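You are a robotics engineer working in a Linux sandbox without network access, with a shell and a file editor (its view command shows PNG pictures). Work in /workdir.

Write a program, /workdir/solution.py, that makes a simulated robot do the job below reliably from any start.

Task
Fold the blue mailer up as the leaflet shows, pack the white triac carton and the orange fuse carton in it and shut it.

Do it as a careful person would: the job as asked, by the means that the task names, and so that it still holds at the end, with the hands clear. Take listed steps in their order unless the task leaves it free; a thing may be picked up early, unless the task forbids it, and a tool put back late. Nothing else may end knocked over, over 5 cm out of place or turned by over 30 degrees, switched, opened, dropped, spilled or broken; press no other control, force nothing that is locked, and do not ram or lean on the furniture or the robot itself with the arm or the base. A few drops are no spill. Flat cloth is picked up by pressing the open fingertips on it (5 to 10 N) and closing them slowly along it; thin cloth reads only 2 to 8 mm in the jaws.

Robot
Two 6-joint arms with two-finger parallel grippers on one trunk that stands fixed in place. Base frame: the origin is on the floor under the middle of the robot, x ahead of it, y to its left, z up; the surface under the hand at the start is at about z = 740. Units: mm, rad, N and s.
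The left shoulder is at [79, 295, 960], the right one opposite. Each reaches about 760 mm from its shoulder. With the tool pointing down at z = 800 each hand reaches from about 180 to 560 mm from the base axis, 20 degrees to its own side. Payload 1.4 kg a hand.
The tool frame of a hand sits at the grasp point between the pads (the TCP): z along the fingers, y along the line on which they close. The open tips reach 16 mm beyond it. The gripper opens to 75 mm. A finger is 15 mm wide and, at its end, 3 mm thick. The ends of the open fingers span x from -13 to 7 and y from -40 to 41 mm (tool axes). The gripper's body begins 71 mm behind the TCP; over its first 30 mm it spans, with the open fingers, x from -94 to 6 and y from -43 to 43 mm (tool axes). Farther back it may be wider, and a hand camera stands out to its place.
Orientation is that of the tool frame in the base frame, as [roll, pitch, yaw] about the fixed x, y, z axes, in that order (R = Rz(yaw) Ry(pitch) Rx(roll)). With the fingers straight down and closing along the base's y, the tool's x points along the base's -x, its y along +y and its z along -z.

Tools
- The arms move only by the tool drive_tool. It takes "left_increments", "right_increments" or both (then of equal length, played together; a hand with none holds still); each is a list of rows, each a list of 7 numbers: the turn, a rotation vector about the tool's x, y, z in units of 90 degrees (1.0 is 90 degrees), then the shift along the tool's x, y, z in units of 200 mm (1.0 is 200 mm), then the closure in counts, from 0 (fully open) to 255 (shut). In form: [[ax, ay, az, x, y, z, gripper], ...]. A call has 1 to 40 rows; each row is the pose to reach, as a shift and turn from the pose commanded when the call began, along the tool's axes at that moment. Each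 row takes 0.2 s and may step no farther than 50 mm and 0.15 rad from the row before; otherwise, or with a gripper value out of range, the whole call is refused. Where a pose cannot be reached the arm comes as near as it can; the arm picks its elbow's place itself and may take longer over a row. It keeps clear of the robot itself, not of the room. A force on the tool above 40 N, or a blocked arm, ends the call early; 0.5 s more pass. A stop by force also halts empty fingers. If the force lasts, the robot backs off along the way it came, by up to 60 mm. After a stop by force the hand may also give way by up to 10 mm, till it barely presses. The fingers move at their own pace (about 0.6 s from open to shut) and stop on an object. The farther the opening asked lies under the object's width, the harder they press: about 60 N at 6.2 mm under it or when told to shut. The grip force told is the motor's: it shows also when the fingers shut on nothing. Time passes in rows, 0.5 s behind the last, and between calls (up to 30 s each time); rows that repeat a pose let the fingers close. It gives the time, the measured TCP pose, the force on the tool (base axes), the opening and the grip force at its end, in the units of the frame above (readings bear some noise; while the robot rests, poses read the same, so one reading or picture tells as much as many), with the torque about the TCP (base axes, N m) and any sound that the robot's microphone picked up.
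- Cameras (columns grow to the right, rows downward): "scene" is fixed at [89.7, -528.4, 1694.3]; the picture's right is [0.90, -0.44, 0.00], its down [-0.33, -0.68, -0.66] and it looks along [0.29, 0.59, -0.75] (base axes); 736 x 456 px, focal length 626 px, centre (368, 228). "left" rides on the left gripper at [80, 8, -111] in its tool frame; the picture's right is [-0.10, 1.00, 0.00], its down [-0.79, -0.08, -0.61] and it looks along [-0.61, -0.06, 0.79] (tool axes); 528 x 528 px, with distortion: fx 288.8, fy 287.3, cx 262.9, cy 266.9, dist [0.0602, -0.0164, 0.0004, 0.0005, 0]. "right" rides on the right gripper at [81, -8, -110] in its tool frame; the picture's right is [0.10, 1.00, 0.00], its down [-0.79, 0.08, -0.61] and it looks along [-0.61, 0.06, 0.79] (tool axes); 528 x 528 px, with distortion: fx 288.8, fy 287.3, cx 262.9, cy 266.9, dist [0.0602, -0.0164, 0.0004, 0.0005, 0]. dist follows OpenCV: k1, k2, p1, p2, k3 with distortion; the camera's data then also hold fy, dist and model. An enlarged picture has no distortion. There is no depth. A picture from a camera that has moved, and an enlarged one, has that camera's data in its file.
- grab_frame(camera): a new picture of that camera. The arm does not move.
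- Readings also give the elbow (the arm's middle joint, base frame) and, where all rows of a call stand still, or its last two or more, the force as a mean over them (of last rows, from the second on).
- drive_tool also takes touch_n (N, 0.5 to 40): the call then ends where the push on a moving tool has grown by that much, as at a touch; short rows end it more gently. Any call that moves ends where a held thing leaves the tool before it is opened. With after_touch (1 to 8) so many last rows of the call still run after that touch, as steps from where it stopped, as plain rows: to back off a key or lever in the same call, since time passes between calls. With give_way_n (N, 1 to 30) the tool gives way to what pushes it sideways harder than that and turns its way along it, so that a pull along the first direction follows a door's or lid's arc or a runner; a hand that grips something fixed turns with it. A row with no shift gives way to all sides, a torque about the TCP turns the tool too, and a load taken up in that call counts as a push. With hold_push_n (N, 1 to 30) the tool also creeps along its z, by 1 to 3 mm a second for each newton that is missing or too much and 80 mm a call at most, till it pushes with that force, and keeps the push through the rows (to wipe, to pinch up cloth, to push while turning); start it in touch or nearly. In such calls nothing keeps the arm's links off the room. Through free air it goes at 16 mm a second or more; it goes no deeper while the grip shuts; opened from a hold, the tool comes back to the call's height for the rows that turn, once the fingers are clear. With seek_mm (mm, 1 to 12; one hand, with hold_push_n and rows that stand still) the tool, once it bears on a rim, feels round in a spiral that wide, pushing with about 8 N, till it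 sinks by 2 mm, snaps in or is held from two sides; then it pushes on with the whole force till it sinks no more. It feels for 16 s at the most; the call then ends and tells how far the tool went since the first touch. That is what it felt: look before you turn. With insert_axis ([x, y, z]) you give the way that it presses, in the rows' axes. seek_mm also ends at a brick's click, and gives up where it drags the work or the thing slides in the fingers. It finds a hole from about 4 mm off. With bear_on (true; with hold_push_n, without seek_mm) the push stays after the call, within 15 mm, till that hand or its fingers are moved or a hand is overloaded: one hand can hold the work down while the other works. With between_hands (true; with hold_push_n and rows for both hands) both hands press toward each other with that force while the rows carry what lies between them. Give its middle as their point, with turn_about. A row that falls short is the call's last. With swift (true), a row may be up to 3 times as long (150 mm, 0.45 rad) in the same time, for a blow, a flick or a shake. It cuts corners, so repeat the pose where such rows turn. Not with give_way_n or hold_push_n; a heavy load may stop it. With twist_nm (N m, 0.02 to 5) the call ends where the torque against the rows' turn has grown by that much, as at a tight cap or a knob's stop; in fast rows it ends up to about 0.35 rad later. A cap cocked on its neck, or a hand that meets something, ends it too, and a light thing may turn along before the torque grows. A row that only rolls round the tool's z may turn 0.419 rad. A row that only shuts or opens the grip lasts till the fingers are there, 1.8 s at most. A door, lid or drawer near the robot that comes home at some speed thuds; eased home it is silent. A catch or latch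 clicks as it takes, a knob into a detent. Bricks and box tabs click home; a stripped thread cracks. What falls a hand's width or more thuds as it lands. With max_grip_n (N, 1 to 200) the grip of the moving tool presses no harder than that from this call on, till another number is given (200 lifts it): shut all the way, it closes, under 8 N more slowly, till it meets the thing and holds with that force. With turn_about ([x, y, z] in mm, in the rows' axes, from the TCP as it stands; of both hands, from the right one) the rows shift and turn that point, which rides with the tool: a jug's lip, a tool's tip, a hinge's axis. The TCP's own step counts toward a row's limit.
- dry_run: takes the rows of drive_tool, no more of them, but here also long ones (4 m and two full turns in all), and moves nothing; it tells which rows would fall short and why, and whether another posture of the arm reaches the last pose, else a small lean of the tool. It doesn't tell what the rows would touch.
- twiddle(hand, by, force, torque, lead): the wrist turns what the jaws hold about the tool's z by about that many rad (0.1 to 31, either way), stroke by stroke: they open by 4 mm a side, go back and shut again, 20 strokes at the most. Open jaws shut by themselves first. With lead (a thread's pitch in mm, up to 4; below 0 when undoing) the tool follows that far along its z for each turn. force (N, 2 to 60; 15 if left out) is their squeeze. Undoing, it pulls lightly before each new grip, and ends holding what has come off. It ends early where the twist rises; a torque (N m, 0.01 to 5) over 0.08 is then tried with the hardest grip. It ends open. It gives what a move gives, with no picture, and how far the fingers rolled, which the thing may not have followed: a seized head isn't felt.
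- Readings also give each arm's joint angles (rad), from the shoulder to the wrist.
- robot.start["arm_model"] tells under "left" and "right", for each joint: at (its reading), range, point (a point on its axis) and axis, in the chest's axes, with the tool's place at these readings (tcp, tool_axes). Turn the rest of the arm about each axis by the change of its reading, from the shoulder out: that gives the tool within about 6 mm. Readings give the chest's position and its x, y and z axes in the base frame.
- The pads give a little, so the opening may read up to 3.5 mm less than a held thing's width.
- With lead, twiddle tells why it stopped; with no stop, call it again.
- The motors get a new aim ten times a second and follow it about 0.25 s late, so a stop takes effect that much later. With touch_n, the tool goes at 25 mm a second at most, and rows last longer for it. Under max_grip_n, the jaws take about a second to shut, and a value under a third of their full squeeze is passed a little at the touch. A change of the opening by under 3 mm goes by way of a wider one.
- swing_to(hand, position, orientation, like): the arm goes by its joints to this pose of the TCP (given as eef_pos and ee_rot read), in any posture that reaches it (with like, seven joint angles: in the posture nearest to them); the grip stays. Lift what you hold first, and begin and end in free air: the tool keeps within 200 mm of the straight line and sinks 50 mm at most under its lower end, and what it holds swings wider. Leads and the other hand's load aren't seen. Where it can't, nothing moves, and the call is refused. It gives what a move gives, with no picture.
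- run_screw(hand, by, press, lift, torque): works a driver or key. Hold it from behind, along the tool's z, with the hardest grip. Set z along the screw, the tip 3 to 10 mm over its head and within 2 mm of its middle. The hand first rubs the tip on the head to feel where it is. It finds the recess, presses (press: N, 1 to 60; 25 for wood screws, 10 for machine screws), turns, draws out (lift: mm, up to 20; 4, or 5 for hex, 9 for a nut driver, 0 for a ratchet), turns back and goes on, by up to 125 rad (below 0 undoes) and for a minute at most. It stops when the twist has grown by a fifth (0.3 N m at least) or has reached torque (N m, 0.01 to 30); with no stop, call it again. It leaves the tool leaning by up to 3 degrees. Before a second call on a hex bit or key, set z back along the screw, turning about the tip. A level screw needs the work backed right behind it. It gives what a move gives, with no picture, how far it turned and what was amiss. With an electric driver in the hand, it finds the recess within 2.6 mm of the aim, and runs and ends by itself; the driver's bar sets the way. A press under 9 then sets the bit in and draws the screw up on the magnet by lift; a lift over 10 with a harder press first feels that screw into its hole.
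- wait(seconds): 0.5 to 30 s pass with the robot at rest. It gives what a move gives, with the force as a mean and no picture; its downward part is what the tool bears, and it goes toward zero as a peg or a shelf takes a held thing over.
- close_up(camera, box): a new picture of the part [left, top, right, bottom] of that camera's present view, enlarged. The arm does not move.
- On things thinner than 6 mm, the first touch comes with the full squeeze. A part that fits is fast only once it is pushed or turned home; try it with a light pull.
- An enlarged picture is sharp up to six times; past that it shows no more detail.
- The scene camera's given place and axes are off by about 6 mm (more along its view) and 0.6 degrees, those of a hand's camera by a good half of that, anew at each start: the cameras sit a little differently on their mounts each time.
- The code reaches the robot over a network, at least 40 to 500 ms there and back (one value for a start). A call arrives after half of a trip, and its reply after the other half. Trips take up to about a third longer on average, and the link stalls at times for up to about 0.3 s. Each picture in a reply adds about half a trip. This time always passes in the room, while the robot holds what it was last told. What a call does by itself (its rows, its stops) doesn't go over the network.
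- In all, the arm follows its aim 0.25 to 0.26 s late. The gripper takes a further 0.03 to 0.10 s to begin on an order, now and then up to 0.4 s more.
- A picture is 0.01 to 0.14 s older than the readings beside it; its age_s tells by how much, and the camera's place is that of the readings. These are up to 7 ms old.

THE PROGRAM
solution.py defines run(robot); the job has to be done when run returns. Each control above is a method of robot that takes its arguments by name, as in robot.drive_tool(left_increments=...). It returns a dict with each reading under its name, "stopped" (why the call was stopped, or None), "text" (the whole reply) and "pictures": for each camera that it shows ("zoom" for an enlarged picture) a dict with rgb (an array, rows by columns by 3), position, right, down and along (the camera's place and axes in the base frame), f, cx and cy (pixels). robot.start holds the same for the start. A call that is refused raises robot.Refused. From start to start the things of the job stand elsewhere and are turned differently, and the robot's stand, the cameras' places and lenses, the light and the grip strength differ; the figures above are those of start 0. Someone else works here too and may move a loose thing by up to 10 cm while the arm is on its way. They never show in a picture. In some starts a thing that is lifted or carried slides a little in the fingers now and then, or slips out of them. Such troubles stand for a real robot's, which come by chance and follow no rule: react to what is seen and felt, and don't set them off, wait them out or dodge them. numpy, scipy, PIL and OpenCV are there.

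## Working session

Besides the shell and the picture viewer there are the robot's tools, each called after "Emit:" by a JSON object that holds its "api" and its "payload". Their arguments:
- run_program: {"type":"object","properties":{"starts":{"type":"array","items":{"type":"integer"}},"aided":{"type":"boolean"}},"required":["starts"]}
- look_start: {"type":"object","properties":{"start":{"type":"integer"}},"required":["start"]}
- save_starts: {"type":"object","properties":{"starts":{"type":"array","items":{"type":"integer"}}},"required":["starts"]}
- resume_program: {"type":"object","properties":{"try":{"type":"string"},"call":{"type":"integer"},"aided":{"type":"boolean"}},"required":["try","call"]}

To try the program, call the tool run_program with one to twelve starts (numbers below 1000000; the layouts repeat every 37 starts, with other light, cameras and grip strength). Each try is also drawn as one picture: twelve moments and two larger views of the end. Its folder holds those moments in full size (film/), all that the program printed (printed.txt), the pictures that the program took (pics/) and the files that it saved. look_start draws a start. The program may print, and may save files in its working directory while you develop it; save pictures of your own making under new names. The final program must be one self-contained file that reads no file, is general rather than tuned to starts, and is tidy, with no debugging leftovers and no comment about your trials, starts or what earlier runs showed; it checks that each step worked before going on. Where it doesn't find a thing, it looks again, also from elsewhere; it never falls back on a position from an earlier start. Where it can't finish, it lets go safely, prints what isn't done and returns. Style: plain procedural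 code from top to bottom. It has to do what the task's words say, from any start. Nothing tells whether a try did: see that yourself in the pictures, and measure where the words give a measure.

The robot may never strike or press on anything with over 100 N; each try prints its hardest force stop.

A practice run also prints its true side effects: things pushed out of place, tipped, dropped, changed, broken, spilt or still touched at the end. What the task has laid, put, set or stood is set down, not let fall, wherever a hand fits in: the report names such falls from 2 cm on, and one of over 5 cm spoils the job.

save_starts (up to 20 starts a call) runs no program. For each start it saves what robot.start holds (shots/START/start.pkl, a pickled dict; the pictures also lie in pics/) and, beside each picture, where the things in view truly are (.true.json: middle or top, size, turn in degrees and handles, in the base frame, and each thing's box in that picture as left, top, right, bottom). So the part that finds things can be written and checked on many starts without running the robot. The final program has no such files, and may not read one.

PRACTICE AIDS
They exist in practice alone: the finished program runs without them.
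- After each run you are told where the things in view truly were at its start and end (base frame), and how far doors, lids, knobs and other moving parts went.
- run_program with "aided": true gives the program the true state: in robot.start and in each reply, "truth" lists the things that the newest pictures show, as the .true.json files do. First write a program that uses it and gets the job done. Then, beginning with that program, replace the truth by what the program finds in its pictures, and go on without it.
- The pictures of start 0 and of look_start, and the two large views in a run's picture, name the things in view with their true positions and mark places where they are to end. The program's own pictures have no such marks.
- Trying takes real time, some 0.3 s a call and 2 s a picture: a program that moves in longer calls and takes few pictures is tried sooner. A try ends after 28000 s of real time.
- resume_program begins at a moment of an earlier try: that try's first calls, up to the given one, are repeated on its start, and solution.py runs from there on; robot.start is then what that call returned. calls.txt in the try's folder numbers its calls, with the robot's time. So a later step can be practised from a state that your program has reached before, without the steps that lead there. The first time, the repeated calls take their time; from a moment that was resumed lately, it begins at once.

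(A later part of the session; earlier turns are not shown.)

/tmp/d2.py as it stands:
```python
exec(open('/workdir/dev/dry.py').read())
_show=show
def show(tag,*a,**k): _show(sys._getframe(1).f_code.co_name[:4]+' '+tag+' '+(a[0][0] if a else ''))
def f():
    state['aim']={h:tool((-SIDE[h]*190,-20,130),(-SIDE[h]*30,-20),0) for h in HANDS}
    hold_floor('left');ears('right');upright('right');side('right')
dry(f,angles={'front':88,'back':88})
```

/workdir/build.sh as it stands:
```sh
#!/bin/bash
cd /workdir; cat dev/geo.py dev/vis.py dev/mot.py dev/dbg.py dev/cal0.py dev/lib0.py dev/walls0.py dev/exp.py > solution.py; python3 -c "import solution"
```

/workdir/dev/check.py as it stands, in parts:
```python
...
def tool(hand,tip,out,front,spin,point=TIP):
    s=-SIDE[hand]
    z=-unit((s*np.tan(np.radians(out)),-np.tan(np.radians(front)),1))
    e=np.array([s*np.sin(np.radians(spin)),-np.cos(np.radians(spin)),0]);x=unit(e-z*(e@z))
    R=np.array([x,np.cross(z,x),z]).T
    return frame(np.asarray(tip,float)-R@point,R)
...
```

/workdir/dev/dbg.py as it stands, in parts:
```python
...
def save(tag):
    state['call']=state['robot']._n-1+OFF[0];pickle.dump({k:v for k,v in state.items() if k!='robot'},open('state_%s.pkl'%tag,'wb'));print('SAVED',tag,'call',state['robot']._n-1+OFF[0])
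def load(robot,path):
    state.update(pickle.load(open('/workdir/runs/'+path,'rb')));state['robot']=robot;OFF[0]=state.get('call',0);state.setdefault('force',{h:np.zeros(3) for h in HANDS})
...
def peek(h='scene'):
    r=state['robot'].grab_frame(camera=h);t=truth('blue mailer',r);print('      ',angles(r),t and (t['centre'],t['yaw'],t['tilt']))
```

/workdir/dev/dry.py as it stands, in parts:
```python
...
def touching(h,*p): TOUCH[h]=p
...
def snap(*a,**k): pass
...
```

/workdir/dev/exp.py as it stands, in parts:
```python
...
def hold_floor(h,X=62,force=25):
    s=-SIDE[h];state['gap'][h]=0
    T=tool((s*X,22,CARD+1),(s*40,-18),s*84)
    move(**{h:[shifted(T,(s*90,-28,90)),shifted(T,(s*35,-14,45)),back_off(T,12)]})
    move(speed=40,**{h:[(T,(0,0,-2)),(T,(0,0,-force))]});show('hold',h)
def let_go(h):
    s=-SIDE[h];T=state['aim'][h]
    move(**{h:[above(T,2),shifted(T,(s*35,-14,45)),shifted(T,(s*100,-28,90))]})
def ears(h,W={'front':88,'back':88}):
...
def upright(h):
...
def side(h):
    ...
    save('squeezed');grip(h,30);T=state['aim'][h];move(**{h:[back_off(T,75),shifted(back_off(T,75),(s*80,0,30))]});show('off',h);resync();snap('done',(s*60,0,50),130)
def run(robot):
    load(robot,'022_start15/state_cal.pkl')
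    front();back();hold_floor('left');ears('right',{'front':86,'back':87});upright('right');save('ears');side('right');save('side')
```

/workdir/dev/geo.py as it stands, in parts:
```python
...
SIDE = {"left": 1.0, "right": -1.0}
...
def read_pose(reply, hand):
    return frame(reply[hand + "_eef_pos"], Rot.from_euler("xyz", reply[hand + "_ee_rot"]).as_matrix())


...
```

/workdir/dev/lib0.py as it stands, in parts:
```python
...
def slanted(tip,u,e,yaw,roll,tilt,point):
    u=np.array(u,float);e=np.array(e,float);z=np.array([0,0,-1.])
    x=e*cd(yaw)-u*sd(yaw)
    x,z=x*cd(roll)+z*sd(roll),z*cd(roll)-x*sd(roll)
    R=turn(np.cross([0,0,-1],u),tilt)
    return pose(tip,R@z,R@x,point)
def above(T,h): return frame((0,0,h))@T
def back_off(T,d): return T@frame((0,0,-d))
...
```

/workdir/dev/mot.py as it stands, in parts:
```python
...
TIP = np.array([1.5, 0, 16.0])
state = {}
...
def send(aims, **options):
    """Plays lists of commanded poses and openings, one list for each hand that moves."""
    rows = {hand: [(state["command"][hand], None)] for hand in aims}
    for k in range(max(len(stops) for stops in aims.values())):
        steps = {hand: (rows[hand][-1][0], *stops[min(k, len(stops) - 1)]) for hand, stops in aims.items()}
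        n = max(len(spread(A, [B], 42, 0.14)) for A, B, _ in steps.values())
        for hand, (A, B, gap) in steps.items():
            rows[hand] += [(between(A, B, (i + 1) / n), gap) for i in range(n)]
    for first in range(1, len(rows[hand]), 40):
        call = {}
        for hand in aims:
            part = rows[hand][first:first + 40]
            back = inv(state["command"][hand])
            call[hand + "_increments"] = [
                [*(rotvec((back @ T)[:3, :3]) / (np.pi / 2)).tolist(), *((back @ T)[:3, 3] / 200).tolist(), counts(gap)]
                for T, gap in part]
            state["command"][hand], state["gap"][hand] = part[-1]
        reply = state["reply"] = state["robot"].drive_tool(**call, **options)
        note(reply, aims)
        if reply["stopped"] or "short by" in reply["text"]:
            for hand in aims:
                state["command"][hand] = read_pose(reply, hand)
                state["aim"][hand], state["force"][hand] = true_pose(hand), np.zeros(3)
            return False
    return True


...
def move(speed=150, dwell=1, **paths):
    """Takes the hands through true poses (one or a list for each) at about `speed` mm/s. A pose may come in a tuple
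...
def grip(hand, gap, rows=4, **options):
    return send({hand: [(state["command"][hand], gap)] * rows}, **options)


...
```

Emit:
{"api": "resume_program", "payload": {"try": "022_start15", "call": 42, "aided": true}}

```text
start 15: the program ran to its end; ended at 285 s after 103 calls; force stops 0; side effects: order box is still touched; picture: runs/033_start15/film.png
truly, at the start (base frame, mm): blue mailer middle [395.0, 89.0, 741.0], turned -86.0 degrees; white triac carton middle [431.0, -225.0, 749.0], turned -122.0 degrees; blue mailer inside top [399.0, 89.0, 743.0], turned -86.0 degrees; orange fuse carton middle [676.0, -140.0, 749.0], turned 146.0 degrees; blue mailer front wall middle [309.0, 82.0, 741.0], turned to -0.0 degrees (shut 90.0, open 0.0); scrap tray middle [385.0, -505.0, 751.0], turned -90.0 degrees; blue mailer left front ear middle [302.0, 197.0, 741.0], turned to -0.0 degrees (shut 90.0, open 0.0); blue mailer right front ear middle [318.0, -32.0, 741.0], turned to -0.0 degrees (shut 90.0, open 0.0); blue mailer left outer wall middle [387.0, 212.0, 741.0], turned to -0.0 degrees (shut 90.0, open 0.0); blue mailer right outer wall middle [404.0, -35.0, 741.0], turned to -0.0 degrees (shut 90.0, open 0.0); blue mailer left wall top middle [384.0, 246.0, 741.0], turned to 0.0 degrees (shut 90.0, open 0.0); blue mailer back wall middle [482.0, 95.0, 741.0], turned to -0.0 degrees (shut 90.0, open 0.0); cartridge fuse middle [419.0, -680.0, 751.0], turned -90.0 degrees; blue mailer right wall top middle [407.0, -69.0, 741.0], turned to 0.0 degrees (shut 90.0, open 0.0); blue mailer left back ear middle [473.0, 209.0, 741.0], turned to 0.0 degrees (shut 90.0, open 0.0); fuse rest middle [440.0, -680.0, 745.0], turned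 -90.0 degrees
truly, at the end (base frame, mm): blue mailer middle [400.0, 84.0, 741.0], turned -84.0 degrees; white triac carton middle [431.0, -225.0, 749.0], turned -122.0 degrees; blue mailer inside top [403.0, 85.0, 743.0], turned -84.0 degrees; orange fuse carton middle [676.0, -140.0, 749.0], turned 146.0 degrees; blue mailer left outer wall middle [387.0, 208.0, 742.0], turned to 0.2 degrees (shut 90.0, open 0.0); blue mailer left back ear middle [452.0, 205.0, 770.0], turned to -13.5 degrees (shut 90.0, open 0.0); blue mailer left wall top middle [383.0, 241.0, 742.0], turned to 0.0 degrees (shut 90.0, open 0.0); blue mailer left front ear middle [324.0, 192.0, 770.0], turned to -13.3 degrees (shut 90.0, open 0.0); blue mailer back wall middle [458.0, 90.0, 772.0], turned to 86.4 degrees (shut 90.0, open 0.0); blue mailer front wall middle [342.0, 78.0, 772.0], turned to 87.0 degrees (shut 90.0, open 0.0); blue mailer right wall top middle [409.0, -5.0, 803.0], turned to 78.2 degrees (shut 90.0, open 0.0); blue mailer left lid wing middle [451.0, 195.0, 858.0], turned to 0.4 degrees (shut 90.0, open 0.0); blue mailer left inner wall middle [380.0, 275.0, 742.0], turned to 0.0 degrees (shut 90.0, open 0.0); blue mailer right front ear middle [376.0, -9.0, 772.0], turned to 89.5 degrees (shut 90.0, open 0.0); blue mailer right outer wall middle [409.0, -9.0, 772.0], turned to 89.6 degrees (shut 90.0, open 0.0); blue mailer right lid wing middle [472.0, -13.0, 858.0], turned to 1.2 degrees (shut 90.0, open 0.0)
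truly, parts that move: blue mailer front wall turns from 90 (shut) to 0 (open) degrees: -0 at the start, -0.1 to 146.6 on the way, 87 at the end; blue mailer left front ear turns from 90 (shut) to 0 (open) degrees: -0 at the start, -27.9 to -0 on the way, -13.3 at the end; blue mailer right front ear turns from 90 (shut) to 0 (open) degrees: -0 at the start, -21.7 to 157.1 on the way, 89.5 at the end; blue mailer left outer wall turns from 90 (shut) to 0 (open) degrees: -0 at the start, -0.1 to 3.1 on the way, 0.2 at the end; blue mailer right outer wall turns from 90 (shut) to 0 (open) degrees: -0 at the start, -0 to 90.4 on the way, 89.6 at the end; blue mailer left wall top turns from 90 (shut) to 0 (open) degrees: 0 at the start, 0 to 0.1 on the way, 0 at the end; blue mailer back wall turns from 90 (shut) to 0 (open) degrees: -0 at the start, -0 to 92.4 on the way, 86.4 at the end; blue mailer right wall top turns from 90 (shut) to 0 (open) degrees: 0 at the start, 0 to 99.3 on the way, 78.2 at the end
, 741.0], -84.0, 0)
sq46 #132  r tip [71.3 -4.7 35.1] off [-1.7 -4.7 -4.9] F [ 1.  -0.1 -1. ] gap 54.0 Rinner=25.3 Rwall top=99.1 Router=90.4 Rfront ear=90.0 Rback ear=89.9 Lback ear=-13.5 Lfront ear=-13.4 front=87.7 back=86.8
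       Rinner=25.3 Rwall top=99.1 Router=90.4 Rfront ear=89.9 Rback ear=89.9 Lback ear=-13.5 Lfront ear=-13.4 front=87.7 back=86.8 ([398.0, 85.0, 741.0], -84.0, 0)
sq58 #134  r tip [75.5 -1.6 26.2] off [-2.5 -1.6  1.2] F [ 0.2  0.7 -2.3] gap 39.8 Rinner=41.8 Router=90.4 Rwall top=99.2 Rfront ear=90.0 Rback ear=90.0 Lback ear=-13.5 Lfront ear=-13.4 front=87.7 back=86.8
       Rinner=41.8 Router=90.4 Rwall top=99.2 Rfront ear=90.0 Rback ear=90.0 Lback ear=-13.5 Lfront ear=-13.4 front=87.7 back=86.8 ([398.0, 85.0, 741.0], -84.0, 0)
sq70 #136  r tip [81.2  0.1 18.3] off [-2.8  0.1  2.3] F [ 0.5  0.4 -1.2] gap 28.3 Rinner=58.3 Router=90.3 Rfront ear=89.8 Rwall top=98.9 Rback ear=89.8 Lback ear=-13.5 Lfront ear=-13.4 back=86.8 front=87.7
       Rinner=58.3 Router=90.3 Rfront ear=89.8 Rwall top=98.9 Rback ear=89.8 Lback ear=-13.5 Lfront ear=-13.4 back=86.8 front=87.7 ([398.0, 85.0, 741.0], -84.0, 0)
   NOTE stopped in row 2 (right hand): the held thing left the tool; the commanded pose is now the measured one ['stopped in row 2 (right hand): the held thing left the tool; the commanded pose is now the measured one']
sq80 #138  r tip [87.6  0.4 19.6] off [0. 0. 0.] F [ 0.4 -0.8  1.7] gap 16.5 Rinner=96.7 Router=89.2 Rfront ear=89.4 Rwall top=74.7 Rback ear=89.4 Lback ear=-13.5 Lfront ear=-13.4 back=86.8 front=87.7
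       Rinner=96.7 Router=89.2 Rfront ear=89.4 Rwall top=74.7 Rback ear=89.4 Lback ear=-13.5 Lfront ear=-13.4 back=86.8 front=87.7 ([399.0, 84.0, 742.0], -84.0, 0)
sq #140  r tip [91.   0.6 18.7] off [1.  0.6 4.7] F [-1.   1.8 -2.9] gap 8.4 Rinner=109.3 Router=89.9 Rfront ear=89.5 Rwall top=70.8 Rback ear=89.5 Lback ear=-13.5 Lfront ear=-13.4 back=86.4 front=87.1
  snap squeezed Rinner=109.3 Router=89.9 Rfront ear=89.5 Rwall top=70.8 Rback ear=89.5 Lback ear=-13.5 Lfront ear=-13.4 back=86.4 front=87.1 ([400.0, 84.0, 741.0], -84.0, 0)
SAVED squeezed call 141
off #143  r tip [168.9 -40.1 106.8] off [-1.1  0.7 -0.1] F [ 0.2 -0.1  0.3] gap 30.5 Lback ear=-13.5 Lfront ear=-13.3 back=86.4 front=87.0 Rwall top=78.2 Rfront ear=89.5 Router=89.6
  mailer [400.0, 84.0, 741.0] -84.0 0
  snap done Lback ear=-13.5 Lfront ear=-13.3 back=86.4 front=87.0 Rwall top=78.2 Rfront ear=89.5 Router=89.6 ([400.0, 84.0, 741.0], -84.0, 0)
SAVED side call 145
```

```bash
cd /workdir; sed -n 9,52p runs/033_start15/printed.txt | cut -c1-190 | sed 's/ off \[[^]]*\]//; s/ gap [0-9.]*//'
```

```text
f84 #55  r tip [ 62.5 -61.7  32.9] F [ 1.3 -0.9 -0.2] front=78.7 back=22.9
  mailer [396.0, 87.0, 742.0] -86.0 0
hold2 #58  l tip [-70.8  24.4   2.7] F [  0.8   0.1 -25.2] front=79.1 back=22.9
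f145 #59  r tip [ 60.2 -29.2  19.7] F [ 0.5  2.1 -0.1] Rfront ear=-15.3 front=142.9 Lfront ear=-16.2 back=22.9
       Rfront ear=-15.6 front=142.9 Lfront ear=-16.6 back=22.9 ([396.0, 87.0, 741.0], -85.0, 0)
got 143.43209756961
over #61  r tip [ 60.  -28.1  18. ] F [ 1.1  2.2 -0.8] Rfront ear=-19.5 front=145.1 Lfront ear=-23.6 back=22.7
       Rfront ear=-19.5 front=145.1 Lfront ear=-23.6 back=22.7 ([396.0, 87.0, 741.0], -86.0, 0)
got 145.63977951499854
over #63  r tip [ 59.9 -27.   16.2] F [ 0.6  2.8 -2.9] Rfront ear=-21.6 front=146.2 Lfront ear=-26.9 back=22.3
       Rfront ear=-21.6 front=146.2 Lfront ear=-27.0 back=22.3 ([396.0, 87.0, 741.0], -86.0, 0)
  mailer [397.0, 86.0, 741.0] -85.0 0
       Rfront ear=-9.6 back=21.7 Lfront ear=-13.5 front=87.5 ([397.0, 86.0, 741.0], -85.0, 0)
off #71  l tip [-72.1  19.3  -1. ] F [  1.9   1.4 -28.1] Rfront ear=-9.6 Lfront ear=-13.5 back=21.7 front=87.5
SAVED front call 71
pre #72  r tip [144.1 157.7  60.4] F [ 1.3 -1.7  0.6] Lfront ear=-13.5 back=21.6 front=87.5
under #73  r tip [ 98.8 158.1  49.8] F [ 0.5 -0.4  0.3] Lfront ear=-13.5 back=22.0 front=87.5
b75 #74  r tip [119.1  62.3 103.6] F [-0.9 -1.4  0.2] Rlid wing=12.1 back=66.1 Lfront ear=-13.5 front=87.5
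pinch #75  r tip [119.6  80.3 100.8] F [-1.3 -0.5  0.4] back=71.8 Lfront ear=-13.5 front=87.4 lid=6.7
       back=71.8 Lfront ear=-13.5 front=87.4 lid=6.7 ([397.0, 86.0, 741.0], -86.0, 0)
free #78  r tip [120.6  82.3  99.4] F [-1.4  0.4 -2.4] lid=8.8 Lfront ear=-13.5 back=69.9
b146 #79  r tip [111.9 -25.4  65.4] F [ -0.8   0.4 -11.3] Rlid wing=-9.1 Rfront ear=-9.6 Rback ear=-4.7 lid=6.6 Lfront ear=-13.5 front=87.0
       Rlid wing=-9.1 Rfront ear=-9.6 Rback ear=-5.0 lid=6.4 Lfront ear=-13.5 front=87.0 ([390.0, 95.0, 741.0], -82.0, 0)
over #81  r tip [102.3 -16.9  56. ] F [ -0.3   1.1 -14.2] Rlid wing=-6.4 Rfront ear=-9.6 Rback ear=-17.1 lid=6.3 Lfront ear=-13.5 front=86.8
       Rlid wing=-6.4 Rfront ear=-9.6 Rback ear=-17.3 lid=6.2 Lfront ear=-13.5 front=86.8 ([397.0, 107.0, 741.0], -79.0, 0)
  mailer [392.0, 90.0, 742.0] -83.0 0
       Rback ear=-13.6 Lfront ear=-13.4 Lback ear=-13.6 Rfront ear=-9.5 ([392.0, 90.0, 742.0], -83.0, 0)
SAVED walls call 88
off #88  r tip [174.   53.2 135.2] F [-0.5  0.4  0.1] Rback ear=-13.6 Lfront ear=-13.4 Lback ear=-13.6 Rfront ear=-9.5
hold #90  l tip [-69.   11.8  -1.2] F [  1.4   0.7 -26.4] Lback ear=-13.6 Lfront ear=-13.4 back=86.7 front=86.7 Rback ear=-13.6
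pre #91  r tip [114.8 105.5  20.9] F [0.3 0.2 0.6] Rback ear=-13.6 Lback ear=-13.6 Lfront ear=-13.4 back=86.7 front=86.7
e140 #92  r tip [59.7 38.3 26.6] F [-1.   0.5  0.1] Rback ear=148.2 Lback ear=-13.6 back=79.6 Lfront ear=-13.4 Rfront ear=-9.5 front=86.7
       Rback ear=148.5 Lback ear=-13.5 back=79.6 Lfront ear=-13.4 Rfront ear=-9.5 front=86.7 ([397.0, 86.0, 741.0], -84.0, 0)
off #96  r tip [150.3  20.8  69.7] F [0.1 0.1 0.7] Lback ear=-13.5 Rback ear=85.2 Lfront ear=-13.4 back=79.5 Rfront ear=-9.5 front=86.7
pre #97  r tip [121.3 -90.6  21.2] F [-0.4  0.5  0.3] Rfront ear=-9.5 Lback ear=-13.5 Lfront ear=-13.4 back=79.5 front=86.7
e140 #98  r tip [ 58.8 -35.3  23.9] F [ 0.5 -1.3  0.6] Rfront ear=156.4 Lback ear=-13.5 front=78.9 Rback ear=85.2 Lfront ear=-13.4 back=79.5
       Rfront ear=157.1 Lback ear=-13.5 front=78.9 Rback ear=85.1 Lfront ear=-13.4 back=79.5 ([397.0, 86.0, 741.0], -84.0, 0)
off #102  r tip [148.3 -22.2  71.7] F [0.3 0.3 0.5] Lback ear=-13.5 Rfront ear=90.2 Lfront ear=-13.4 back=79.5 Rback ear=85.1 front=78.6
front #104  r tip [ 70.2 -63.2  45.9] F [0.1 1.3 0.1] Rfront ear=90.2 Lback ear=-13.5 Lfront ear=-13.4 front=92.4 back=79.5 Rback ear=85.1
       Rfront ear=90.2 Lback ear=-13.5 Lfront ear=-13.4 front=92.4 back=79.5 Rback ear=85.1 ([397.0, 86.0, 741.0], -84.0, 0)
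back #108  r tip [119.2  52.7 123.2] F [ 0.  -1.   0.1] Rlid wing=5.8 Lback ear=-13.5 Lfront ear=-13.4 back=92.4 front=87.8 Rback ear=85.1 lid=4.2 Rfront ear=90.
       Rlid wing=5.8 Lback ear=-13.5 Lfront ear=-13.4 back=92.4 front=87.8 Rback ear=85.1 lid=4.2 Rfront ear=90.2 ([397.0, 85.0, 741.0], -84.0, 0)
off #110  r tip [199.   -0.3 107.3] F [ 0.7 -0.1  1. ] Lback ear=-13.5 Lfront ear=-13.4 back=88.7 front=87.8
  mailer [397.0, 85.0, 741.0] -84.0 0
```

```bash
cd /workdir; grep -c -i click runs/033_start15/printed.txt; sed -n 53,75p runs/033_start15/printed.txt | cut -c1-190 | sed 's/ gap [0-9.]*//; s/L[a-z]* ear=[-0-9.]*//g' | grep -v "^      "; python3 - <<'E'
s=open('/workdir/dev/mot.py').read()
s=s.replace('''        if reply["stopped"] or "short by" in reply["text"]:''','''        if reply["stopped"] and "left the tool" in reply["stopped"]:
            for hand in aims:
                state["command"][hand] = read_pose(reply, hand)
            done = first + int(reply["stopped"].split("row ")[1].split()[0]) - 1
            return send({hand: rows[hand][min(done + 1, len(rows[hand]) - 1):] for hand in aims}, **options)
        if reply["stopped"] or "short by" in reply["text"]:''')
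open('/workdir/dev/mot.py','w').write(s)
s=open('/workdir/dev/exp.py').read()
s=s[:s.index('def run(')]+'''def press_top(h,force=14):
    s=-SIDE[h];state['gap'][h]=0;touching(h,h+' top',h+' inner',h+' outer')
    T=tool((s*88.5,0,64),(s*8,-22),s*85)
    move(**{h:[above(T,40),above(T,10)]})
    for f in (5,10,force+6):
        move(speed=40,**{h:(T,(0,0,-f))});show('top %d'%f,h);peek(h)
    move(**{h:above(T,30)});show('top',h);peek(h)
def clamp(h,force=12):
    s=-SIDE[h];state['gap'][h]=30;touching(h,h+' top',h+' inner',h+' outer',h+' front ear',h+' back ear')
    T=slanted((s*90,3,16),(-s,0,0),(0,-1,0),0,33,0,TIP)
    move(**{h:[back_off(T,75)]});move(speed=90,**{h:T});grip(h,0);move(speed=40,**{h:(T,(0,0,-force))});show('clamp',h)
def run(robot):
    load(robot,'033_start15/state_side.pkl')
    let_go('left');move(left=tool((-200,-20,120),(-30,-10),0));press_top('right');snap('top',(60,0,40),110);clamp('right');save('clamp')
    ears('left',{'front':87,'back':86});upright('left');side('left');press_top('left');snap('top',(0,0,40),160);save('box')
'''
open('/workdir/dev/exp.py','w').write(s)
s=open('/tmp/d2.py').read()
open('/tmp/d3.py','w').write(s[:s.index("    hold_floor('left')")]+"    press_top('right');clamp('right');ears('left');upright('left');side('left');press_top('left')\ndry(f,angles={'front':88,'back':88,'right outer':90,'right top':90,'right inner':90,'right front ear':90,'right back ear':90})")
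E
./build.sh; python3 /tmp/d3.py | cut -c1-120
```

```text
0
SAVED ears call 112
edge #114  r tip [217.4   0.    0.7] off [-1.8  0.   0.7] F [-3.2  0.  -1.7]   back=88.6 front=87.7 Rfront ear=90.2 Rback ear=85.1
up #115  r tip [217.6  -0.1   8.9] off [-1.6 -0.1 -2.1] F [-3.1  0.   0.4]   back=88.6 front=87.7 Rfront ear=90.2 Rback ear=85.1
tilt #116  r tip [213.6  -2.3  13. ] off [-4.6 -2.3  0. ] F [-1.5 -0.7  1.3]   Router=4.9 back=88.6 front=87.7 Rfront ear=90.2
on #117  r tip [212.1  -1.3  11.4] off [ 5.9 -1.3 -4.6] F [-1.4 -0.8  1.6] Rwall top=3.3  Router=5.1  back=88.6 front=87.7 Rfront ear=90.2 Rback ear=8
o90 #119  r tip [ 73.5  -0.9 113.9] off [-3.9 -0.9  0.6] F [-0.5 -0.7  0.7] Rinner=6.0  Rwall top=6.7  back=87.5 Router=87.6 Rfront ear=90.2 front=87.
  snap o90 Rinner=6.0  Rwall top=6.7  back=87.5 Router=87.7 Rfront ear=90.2 front=87.7 ([398.0, 85.0, 741.0], -84.0, 0)
around #122  r tip [213.1  -0.7  61.2] off [ 0.8 -0.7 -2.2] F [ 0.1 -0.3  0.2]   back=87.5 front=87.7 Router=41.6
again #124  r tip [121.   -1.6 100.6] off [-2.6 -1.6  0.1] F [-0.2 -0.8  1.1] Rinner=3.3 Rwall top=4.1   Router=90.1 back=86.8 Rfront ear=90.2 Rback e
t24 #126  r tip [88.4 -4.1 90.5] off [-6.3 -4.1 -5.3] F [-0.9 -1.8  0.2] Rinner=13.5 Rwall top=36.0  Router=90.4 Rfront ear=90.2  Rback ear=90.1 back=
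t80 #128  r tip [76.2 -3.9 66.5] off [ 1.7 -3.9 -4.2] F [ 0.1 -0.1 -1.5] Rwall top=81.3 Rinner=11.9 Router=90.4 Rfront ear=90.2  Rback ear=90.0  back=
  snap t80 Rwall top=81.4 Rinner=11.9 Router=90.4 Rfront ear=90.2  Rback ear=90.0  back=86.8 front=87.7 ([398.0, 85.0, 741.0], -84.0, 0)
sq43 #130  r tip [79.3 -4.4 46.6] off [ 5.4 -4.4 -7. ] F [ 1.  -0.6 -1.8] Rwall top=99.3 Rinner=17.9 Router=90.4 Rfront ear=90.1 Rback ear=89.9   back
sq46 #132  r tip [71.3 -4.7 35.1] off [-1.7 -4.7 -4.9] F [ 1.  -0.1 -1. ] Rinner=25.3 Rwall top=99.1 Router=90.4 Rfront ear=90.0 Rback ear=89.9   fron
sq58 #134  r tip [75.5 -1.6 26.2] off [-2.5 -1.6  1.2] F [ 0.2  0.7 -2.3] Rinner=41.8 Router=90.4 Rwall top=99.2 Rfront ear=90.0 Rback ear=90.0   fron
pres top 5 r r:rails-flap 15  r:finger-Rfrontear 16  r:finger-Rbackear 18  r:finger-flap 29
pres top 10 r r:finger-Rfrontear 16  r:finger-Rbackear 18  r:finger-Rtop 30  r:finger-Router 31
pres top 20 r r:finger-Rfrontear 16  r:finger-Rbackear 18  r:finger-Rtop 30  r:finger-Router 31
pres top r   r:finger-Rfrontear 43  r:finger-Rbackear 44  l:q3 78  l:q2 84
clam clamp r r:finger-Rtop 6  r:finger-Rfrontear 6  r:finger-Router 6  r:finger-Rinner 7
ears pre l   r:finger-Rfrontear 6  r:finger-Rtop 6  r:finger-Router 6  r:finger-Rinner 7
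ears e140 l  l:finger-front 5  r:finger-Rfrontear 6  r:finger-Rtop 6  r:finger-Router 6
ears off l   l:finger-front 5  r:finger-Rfrontear 6  r:finger-Rtop 6  r:finger-Router 6
upri front l l:finger-Lfrontear 2  r:finger-Rfrontear 6  r:finger-Rtop 6  r:finger-Router 6
upri back l  l:q3 -29  r:finger-lid 0  r:finger-Rwing 0  r:rails-lid 0
upri off l   l:q3 -4  r:finger-Rfrontear 6  r:finger-Rtop 6  r:finger-Router 6
scoo edge l  r:finger-Rfrontear 6  r:finger-Rtop 6  r:finger-Router 6  r:finger-Rinner 7
scoo up l    r:finger-Rfrontear 6  r:finger-Rtop 6  r:finger-Router 6  r:finger-Rinner 7
scoo tilt l  r:finger-Rfrontear 6  r:finger-Rtop 6  r:finger-Router 6  r:finger-Rinner 7
scoo on l    r:finger-Rfrontear 6  r:finger-Rtop 6  r:finger-Router 6  r:finger-Rinner 7
side o90 l   r:finger-Rfrontear 6  r:finger-Rtop 6  r:finger-Router 6  r:finger-Rinner 7
side around l r:finger-Rfrontear 6  r:finger-Rtop 6  r:finger-Router 6  r:finger-Rinner 7
side again l r:finger-Rfrontear 6  r:finger-Rtop 6  r:finger-Router 6  r:finger-Rinner 7
side t24 l   r:finger-Rfrontear 6  r:finger-Rtop 6  r:finger-Router 6  r:finger-Rinner 7
side t80 l   arms 5  r:finger-Rfrontear 6  r:finger-Rtop 6  r:finger-Router 6
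side sq43 l  arms 5  r:finger-Rfrontear 6  r:finger-Rtop 6  r:finger-Router 6
side sq46 l  l:finger-Lfrontear 4  l:finger-Lbackear 5  r:finger-Rfrontear 6  r:finger-Rtop 6
side sq58 l  l:finger-Lfrontear 2  l:finger-Lbackear 2  r:finger-Rfrontear 6  r:finger-Rtop 6
side sq70 l  l:finger-Lfrontear 2  l:finger-Lbackear 2  r:finger-Rfrontear 6  r:finger-Rtop 6
side sq80 l  l:finger-Lbackear 0  l:finger-Lfrontear 0  r:finger-Rfrontear 6  r:finger-Rtop 6
side sq l    l:finger-Lfrontear 0  l:finger-Lbackear 1  r:finger-Rfrontear 6  r:finger-Rtop 6
side off l   r:finger-Rfrontear 6  r:finger-Rtop 6  r:finger-Router 6  r:finger-Rinner 7
pres top 5 l arms -7  r:finger-Rfrontear 6  r:finger-Rtop 6  r:finger-Router 6
pres top 10 l arms -7  r:finger-Rfrontear 6  r:finger-Rtop 6  r:finger-Router 6
pres top 20 l arms -7  r:finger-Rfrontear 6  r:finger-Rtop 6  r:finger-Router 6
pres top l   arms -7  r:finger-Rfrontear 6  r:finger-Rtop 6  r:finger-Router 6
dry end      
```

```bash
cd /workdir; ls; cat build.sh; wc -l dev/*.py; cat dev/geo.py
```

```text
build.sh
dev
last.sh
mont.py
pics
runs
shots
solution.py
start0
#!/bin/bash
cd /workdir; cat dev/geo.py dev/vis.py dev/mot.py dev/dbg.py dev/cal0.py dev/lib0.py dev/walls0.py dev/exp.py > solution.py; python3 -c "import solution"
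   26 dev/base0.py
   28 dev/cal0.py
  106 dev/check.py
   50 dev/dbg.py
   53 dev/dry.py
   74 dev/exp.py
   47 dev/flat.py
  177 dev/geo.py
   29 dev/kin0.py
   63 dev/lib0.py
  262 dev/mot.py
   30 dev/mv0.py
   23 dev/rect.py
    8 dev/t1.py
   12 dev/t10.py
   17 dev/t11.py
   13 dev/t2.py
   18 dev/t3.py
   43 dev/t4.py
   27 dev/t5.py
   18 dev/t6.py
   12 dev/t7.py
   15 dev/t8.py
   20 dev/t9.py
  116 dev/vis.py
   59 dev/walls0.py
 1346 total
import numpy as np
import cv2
from scipy.spatial.transform import Rotation as Rot
from scipy.optimize import least_squares

HANDS = ("left", "right")
TABLE = 740.0


def frame(p=(0, 0, 0), R=None):
    T = np.eye(4)
    T[:3, 3] = p
    if R is not None:
        T[:3, :3] = R
    return T


def turn(axis, deg):
    return cv2.Rodrigues(np.asarray(axis, float) * np.radians(deg))[0]


def rx(deg):
    return turn((1, 0, 0), deg)


def ry(deg):
    return turn((0, 1, 0), deg)


def rz(deg):
    return turn((0, 0, 1), deg)


def about(point, axis, deg):
    R = turn(axis, deg)
    return frame(np.asarray(point, float) - R @ point, R)


def inv(T):
    return frame(-T[:3, :3].T @ T[:3, 3], T[:3, :3].T)


def at(T, P):
    return np.asarray(P, float) @ T[:3, :3].T + T[:3, 3]


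def unit(v):
    v = np.asarray(v, float)
    return v / np.linalg.norm(v, axis=-1, keepdims=True)


def rotvec(R):
    return Rot.from_matrix(R).as_rotvec()


def twist(v):
    return frame(v[:3], cv2.Rodrigues(np.asarray(v[3:6], float))[0])


DOWN = np.diag([-1.0, 1.0, -1.0])

# ---------------------------------------------------------------- arms
# Joints: base yaw, shoulder, elbow, wrist pitch, wrist yaw, roll; each zero with the upper arm
# upright, the forearm level and the fingers straight down.
SIDE = {"left": 1.0, "right": -1.0}
Q_LOW = np.array([-2.5, -1.53, -1.53, -3.10, -1.53, -2.05])
Q_HIGH = np.array([2.5, 2.05, 1.48, -0.036, 1.53, 2.05])
JOINT_POINT = np.array([[0, 0, 0], [20, 0, 0], [20, 0, 264], [265, 0, 324], [265, 0, 250], [265, 0, 250.0]])
JOINT_AXIS = np.array([[0, 0, 1], [0, 1, 0], [0, 1, 0], [0, 1, 0], [1, 0, 0], [0, 0, 1.0]])
TOOL_ZERO = frame((221, 0, 83.7), DOWN)


def arm_frames(hand, q):
    T = frame((60, 300 * SIDE[hand], 960))
    out = []
    for p, a, angle in zip(JOINT_POINT, JOINT_AXIS, q):
        T = T @ about(p, a, np.degrees(angle))
        out.append(T)
    return out


def forward(hand, q):
    return arm_frames(hand, q)[-1] @ TOOL_ZERO


def joints_for(hand, T):
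    """Joint angles for a tool pose, and the least margin (rad) to their limits; negative if out of reach."""
    w = at(T, (-44, 0, -166.3)) - (60, 300 * SIDE[hand], 960)
    yaw = np.arctan2(w[1], w[0])
    R = rz(-np.degrees(yaw)) @ T[:3, :3] @ DOWN
    up = R[:, 2]
    pitch, lean = np.arctan2(up[0], up[2]), -np.arcsin(np.clip(up[1], -1, 1))
    rest = (ry(np.degrees(pitch)) @ rx(np.degrees(lean))).T @ R
    r, z = np.hypot(w[0], w[1]) + 74 * np.sin(pitch) - 20, w[2] + 74 * np.cos(pitch)
    fore, d = np.hypot(245, 60), np.hypot(r, z)
    bend = np.arccos(np.clip((d * d - 264 ** 2 - fore ** 2) / (2 * 264 * fore), -1, 1))
    shoulder = np.arctan2(r, z) - np.arctan2(fore * np.sin(bend), 264 + fore * np.cos(bend))
    elbow = bend - np.arctan2(245, 60)
    q = np.array([yaw, shoulder, elbow, pitch - shoulder - elbow, lean, np.arctan2(rest[1, 0], rest[0, 0])])
    return q, min(np.min(q - Q_LOW), np.min(Q_HIGH - q), (264 + fore - 4 - d) / 100)


def read_pose(reply, hand):
    return frame(reply[hand + "_eef_pos"], Rot.from_euler("xyz", reply[hand + "_ee_rot"]).as_matrix())


def to_robot_joints(hand, q):
    s = SIDE[hand]
    return [-s * q[0], q[1], 0.0, q[2] + np.pi / 2, q[3] + np.pi / 2, s * q[4] + np.pi / 2, s * q[5]]


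# ---------------------------------------------------------------- the mailer
# Mailer frame: origin on the table under the middle of the floor panel, x to the right, y toward the lid.
CARD = 2.9


def mirrored(half):
    return half + [(-x, y) for x, y in half[::-1]]


def make_panels():
    """name: (parent, point on the hinge, hinge axis, outline), all as the blank lies flat."""
    panels = {
        "floor": (None, None, None, mirrored([(93.3, -56.5), (93.3, 56.5)])),
        "front": ("floor", (0, -56.5), (-1, 0, 0), mirrored(
            [(0, -106.8), (5.5, -108.2), (9.5, -112.2), (11, -117.6), (90.2, -117.6), (90.2, -56.5)])[:-1]),
        "back": ("floor", (0, 56.5), (1, 0, 0), mirrored([(90.2, 56.5), (90.2, 118.4)])),
        "lid": ("back", (0, 118.4), (1, 0, 0), mirrored([(82.3, 118.4), (82.3, 228.4)])),
        "flap": ("lid", (0, 228.4), (1, 0, 0), mirrored(
            [(77.6, 228.4), (77.6, 260), (76.2, 269), (71, 276.3), (63.5, 281.2), (54.5, 283)])),
    }
    for s, side in ((-1, "left"), (1, "right")):
        ear = [(90, 59.7), (138, 59.7), (142.6, 64.1), (142.6, 99.6), (117.4, 113.6), (90, 116)]
        for name, parent, x, outline in (
            ("front ear", "front", 90, [(x, -y) for x, y in ear[::-1]]),
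            ("back ear", "back", 90, ear),
            ("outer", "floor", 93.3, [(93.3, -57.7), (154.6, -57.7), (154.6, 57.7), (93.3, 57.7)]),
            ("top", side + " outer", 154.2, [(154.6, -53.9), (161.2, -53.7), (161.2, 53.7), (154.6, 53.9)]),
            ("inner", side + " top", 161.2, [(161.2, -53.7), (220.2, -50.7), (220.2, -40.6), (223.4, -38.8),
                                             (223.4, -20.8), (220.2, -19), (220.2, 19), (223.4, 20.8),
                                             (223.4, 38.8), (220.2, 40.6), (220.2, 50.7), (161.2, 53.7)]),
            ("wing", "lid", 81.6, [(82.3, 120.4), (90.5, 122.1), (99.2, 125.8), (108, 132.3), (116.7, 141),
                                   (125.5, 152.5), (134.2, 167), (134.2, 202.7), (82.3, 220.7)]),
        ):
            panels[side + " " + name] = (parent, (s * x, 0), (0, -s, 0), [(s * x, y) for x, y in outline[::s]])
    return panels


PANELS = make_panels()
SLOTS = [[(s * 84.7, t * 18), (s * 89.2, t * 18), (s * 89.2, t * 41.7), (s * 84.7, t * 41.7)]
         for s in (-1, 1) for t in (-1, 1)]


def panel_frames(angles):
    """Where each panel is, as the motion from its flat place, for the given fold angles (degrees)."""
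    frames = {"floor": np.eye(4)}
    for name, (parent, point, axis, _) in PANELS.items():
        if parent:
            frames[name] = frames[parent] @ about(np.array([*point, CARD / 2]), axis, angles.get(name, 0.0))
    return frames


def camera_pose(pic):
    U, _, V = np.linalg.svd(np.array([pic["right"], pic["down"], pic["along"]], float).T)
    return frame(pic["position"], U @ V)


def project(pic, P):
    """Pixels of points given in the camera's own frame."""
    z = np.maximum(P[..., 2], 1.0)
    x, y = P[..., 0] / z, P[..., 1] / z
    if "dist" in pic:
        k1, k2, p1, p2, _ = pic["dist"]
        r2 = np.minimum(x * x + y * y, 3.0)
        k = 1 + r2 * (k1 + k2 * r2)
        x, y = x * k + 2 * p1 * x * y + p2 * (r2 + 2 * x * x), y * k + 2 * p2 * x * y + p1 * (r2 + 2 * y * y)
    return np.stack([pic["f"] * x + pic["cx"], pic.get("fy", pic["f"]) * y + pic["cy"]], -1)
```

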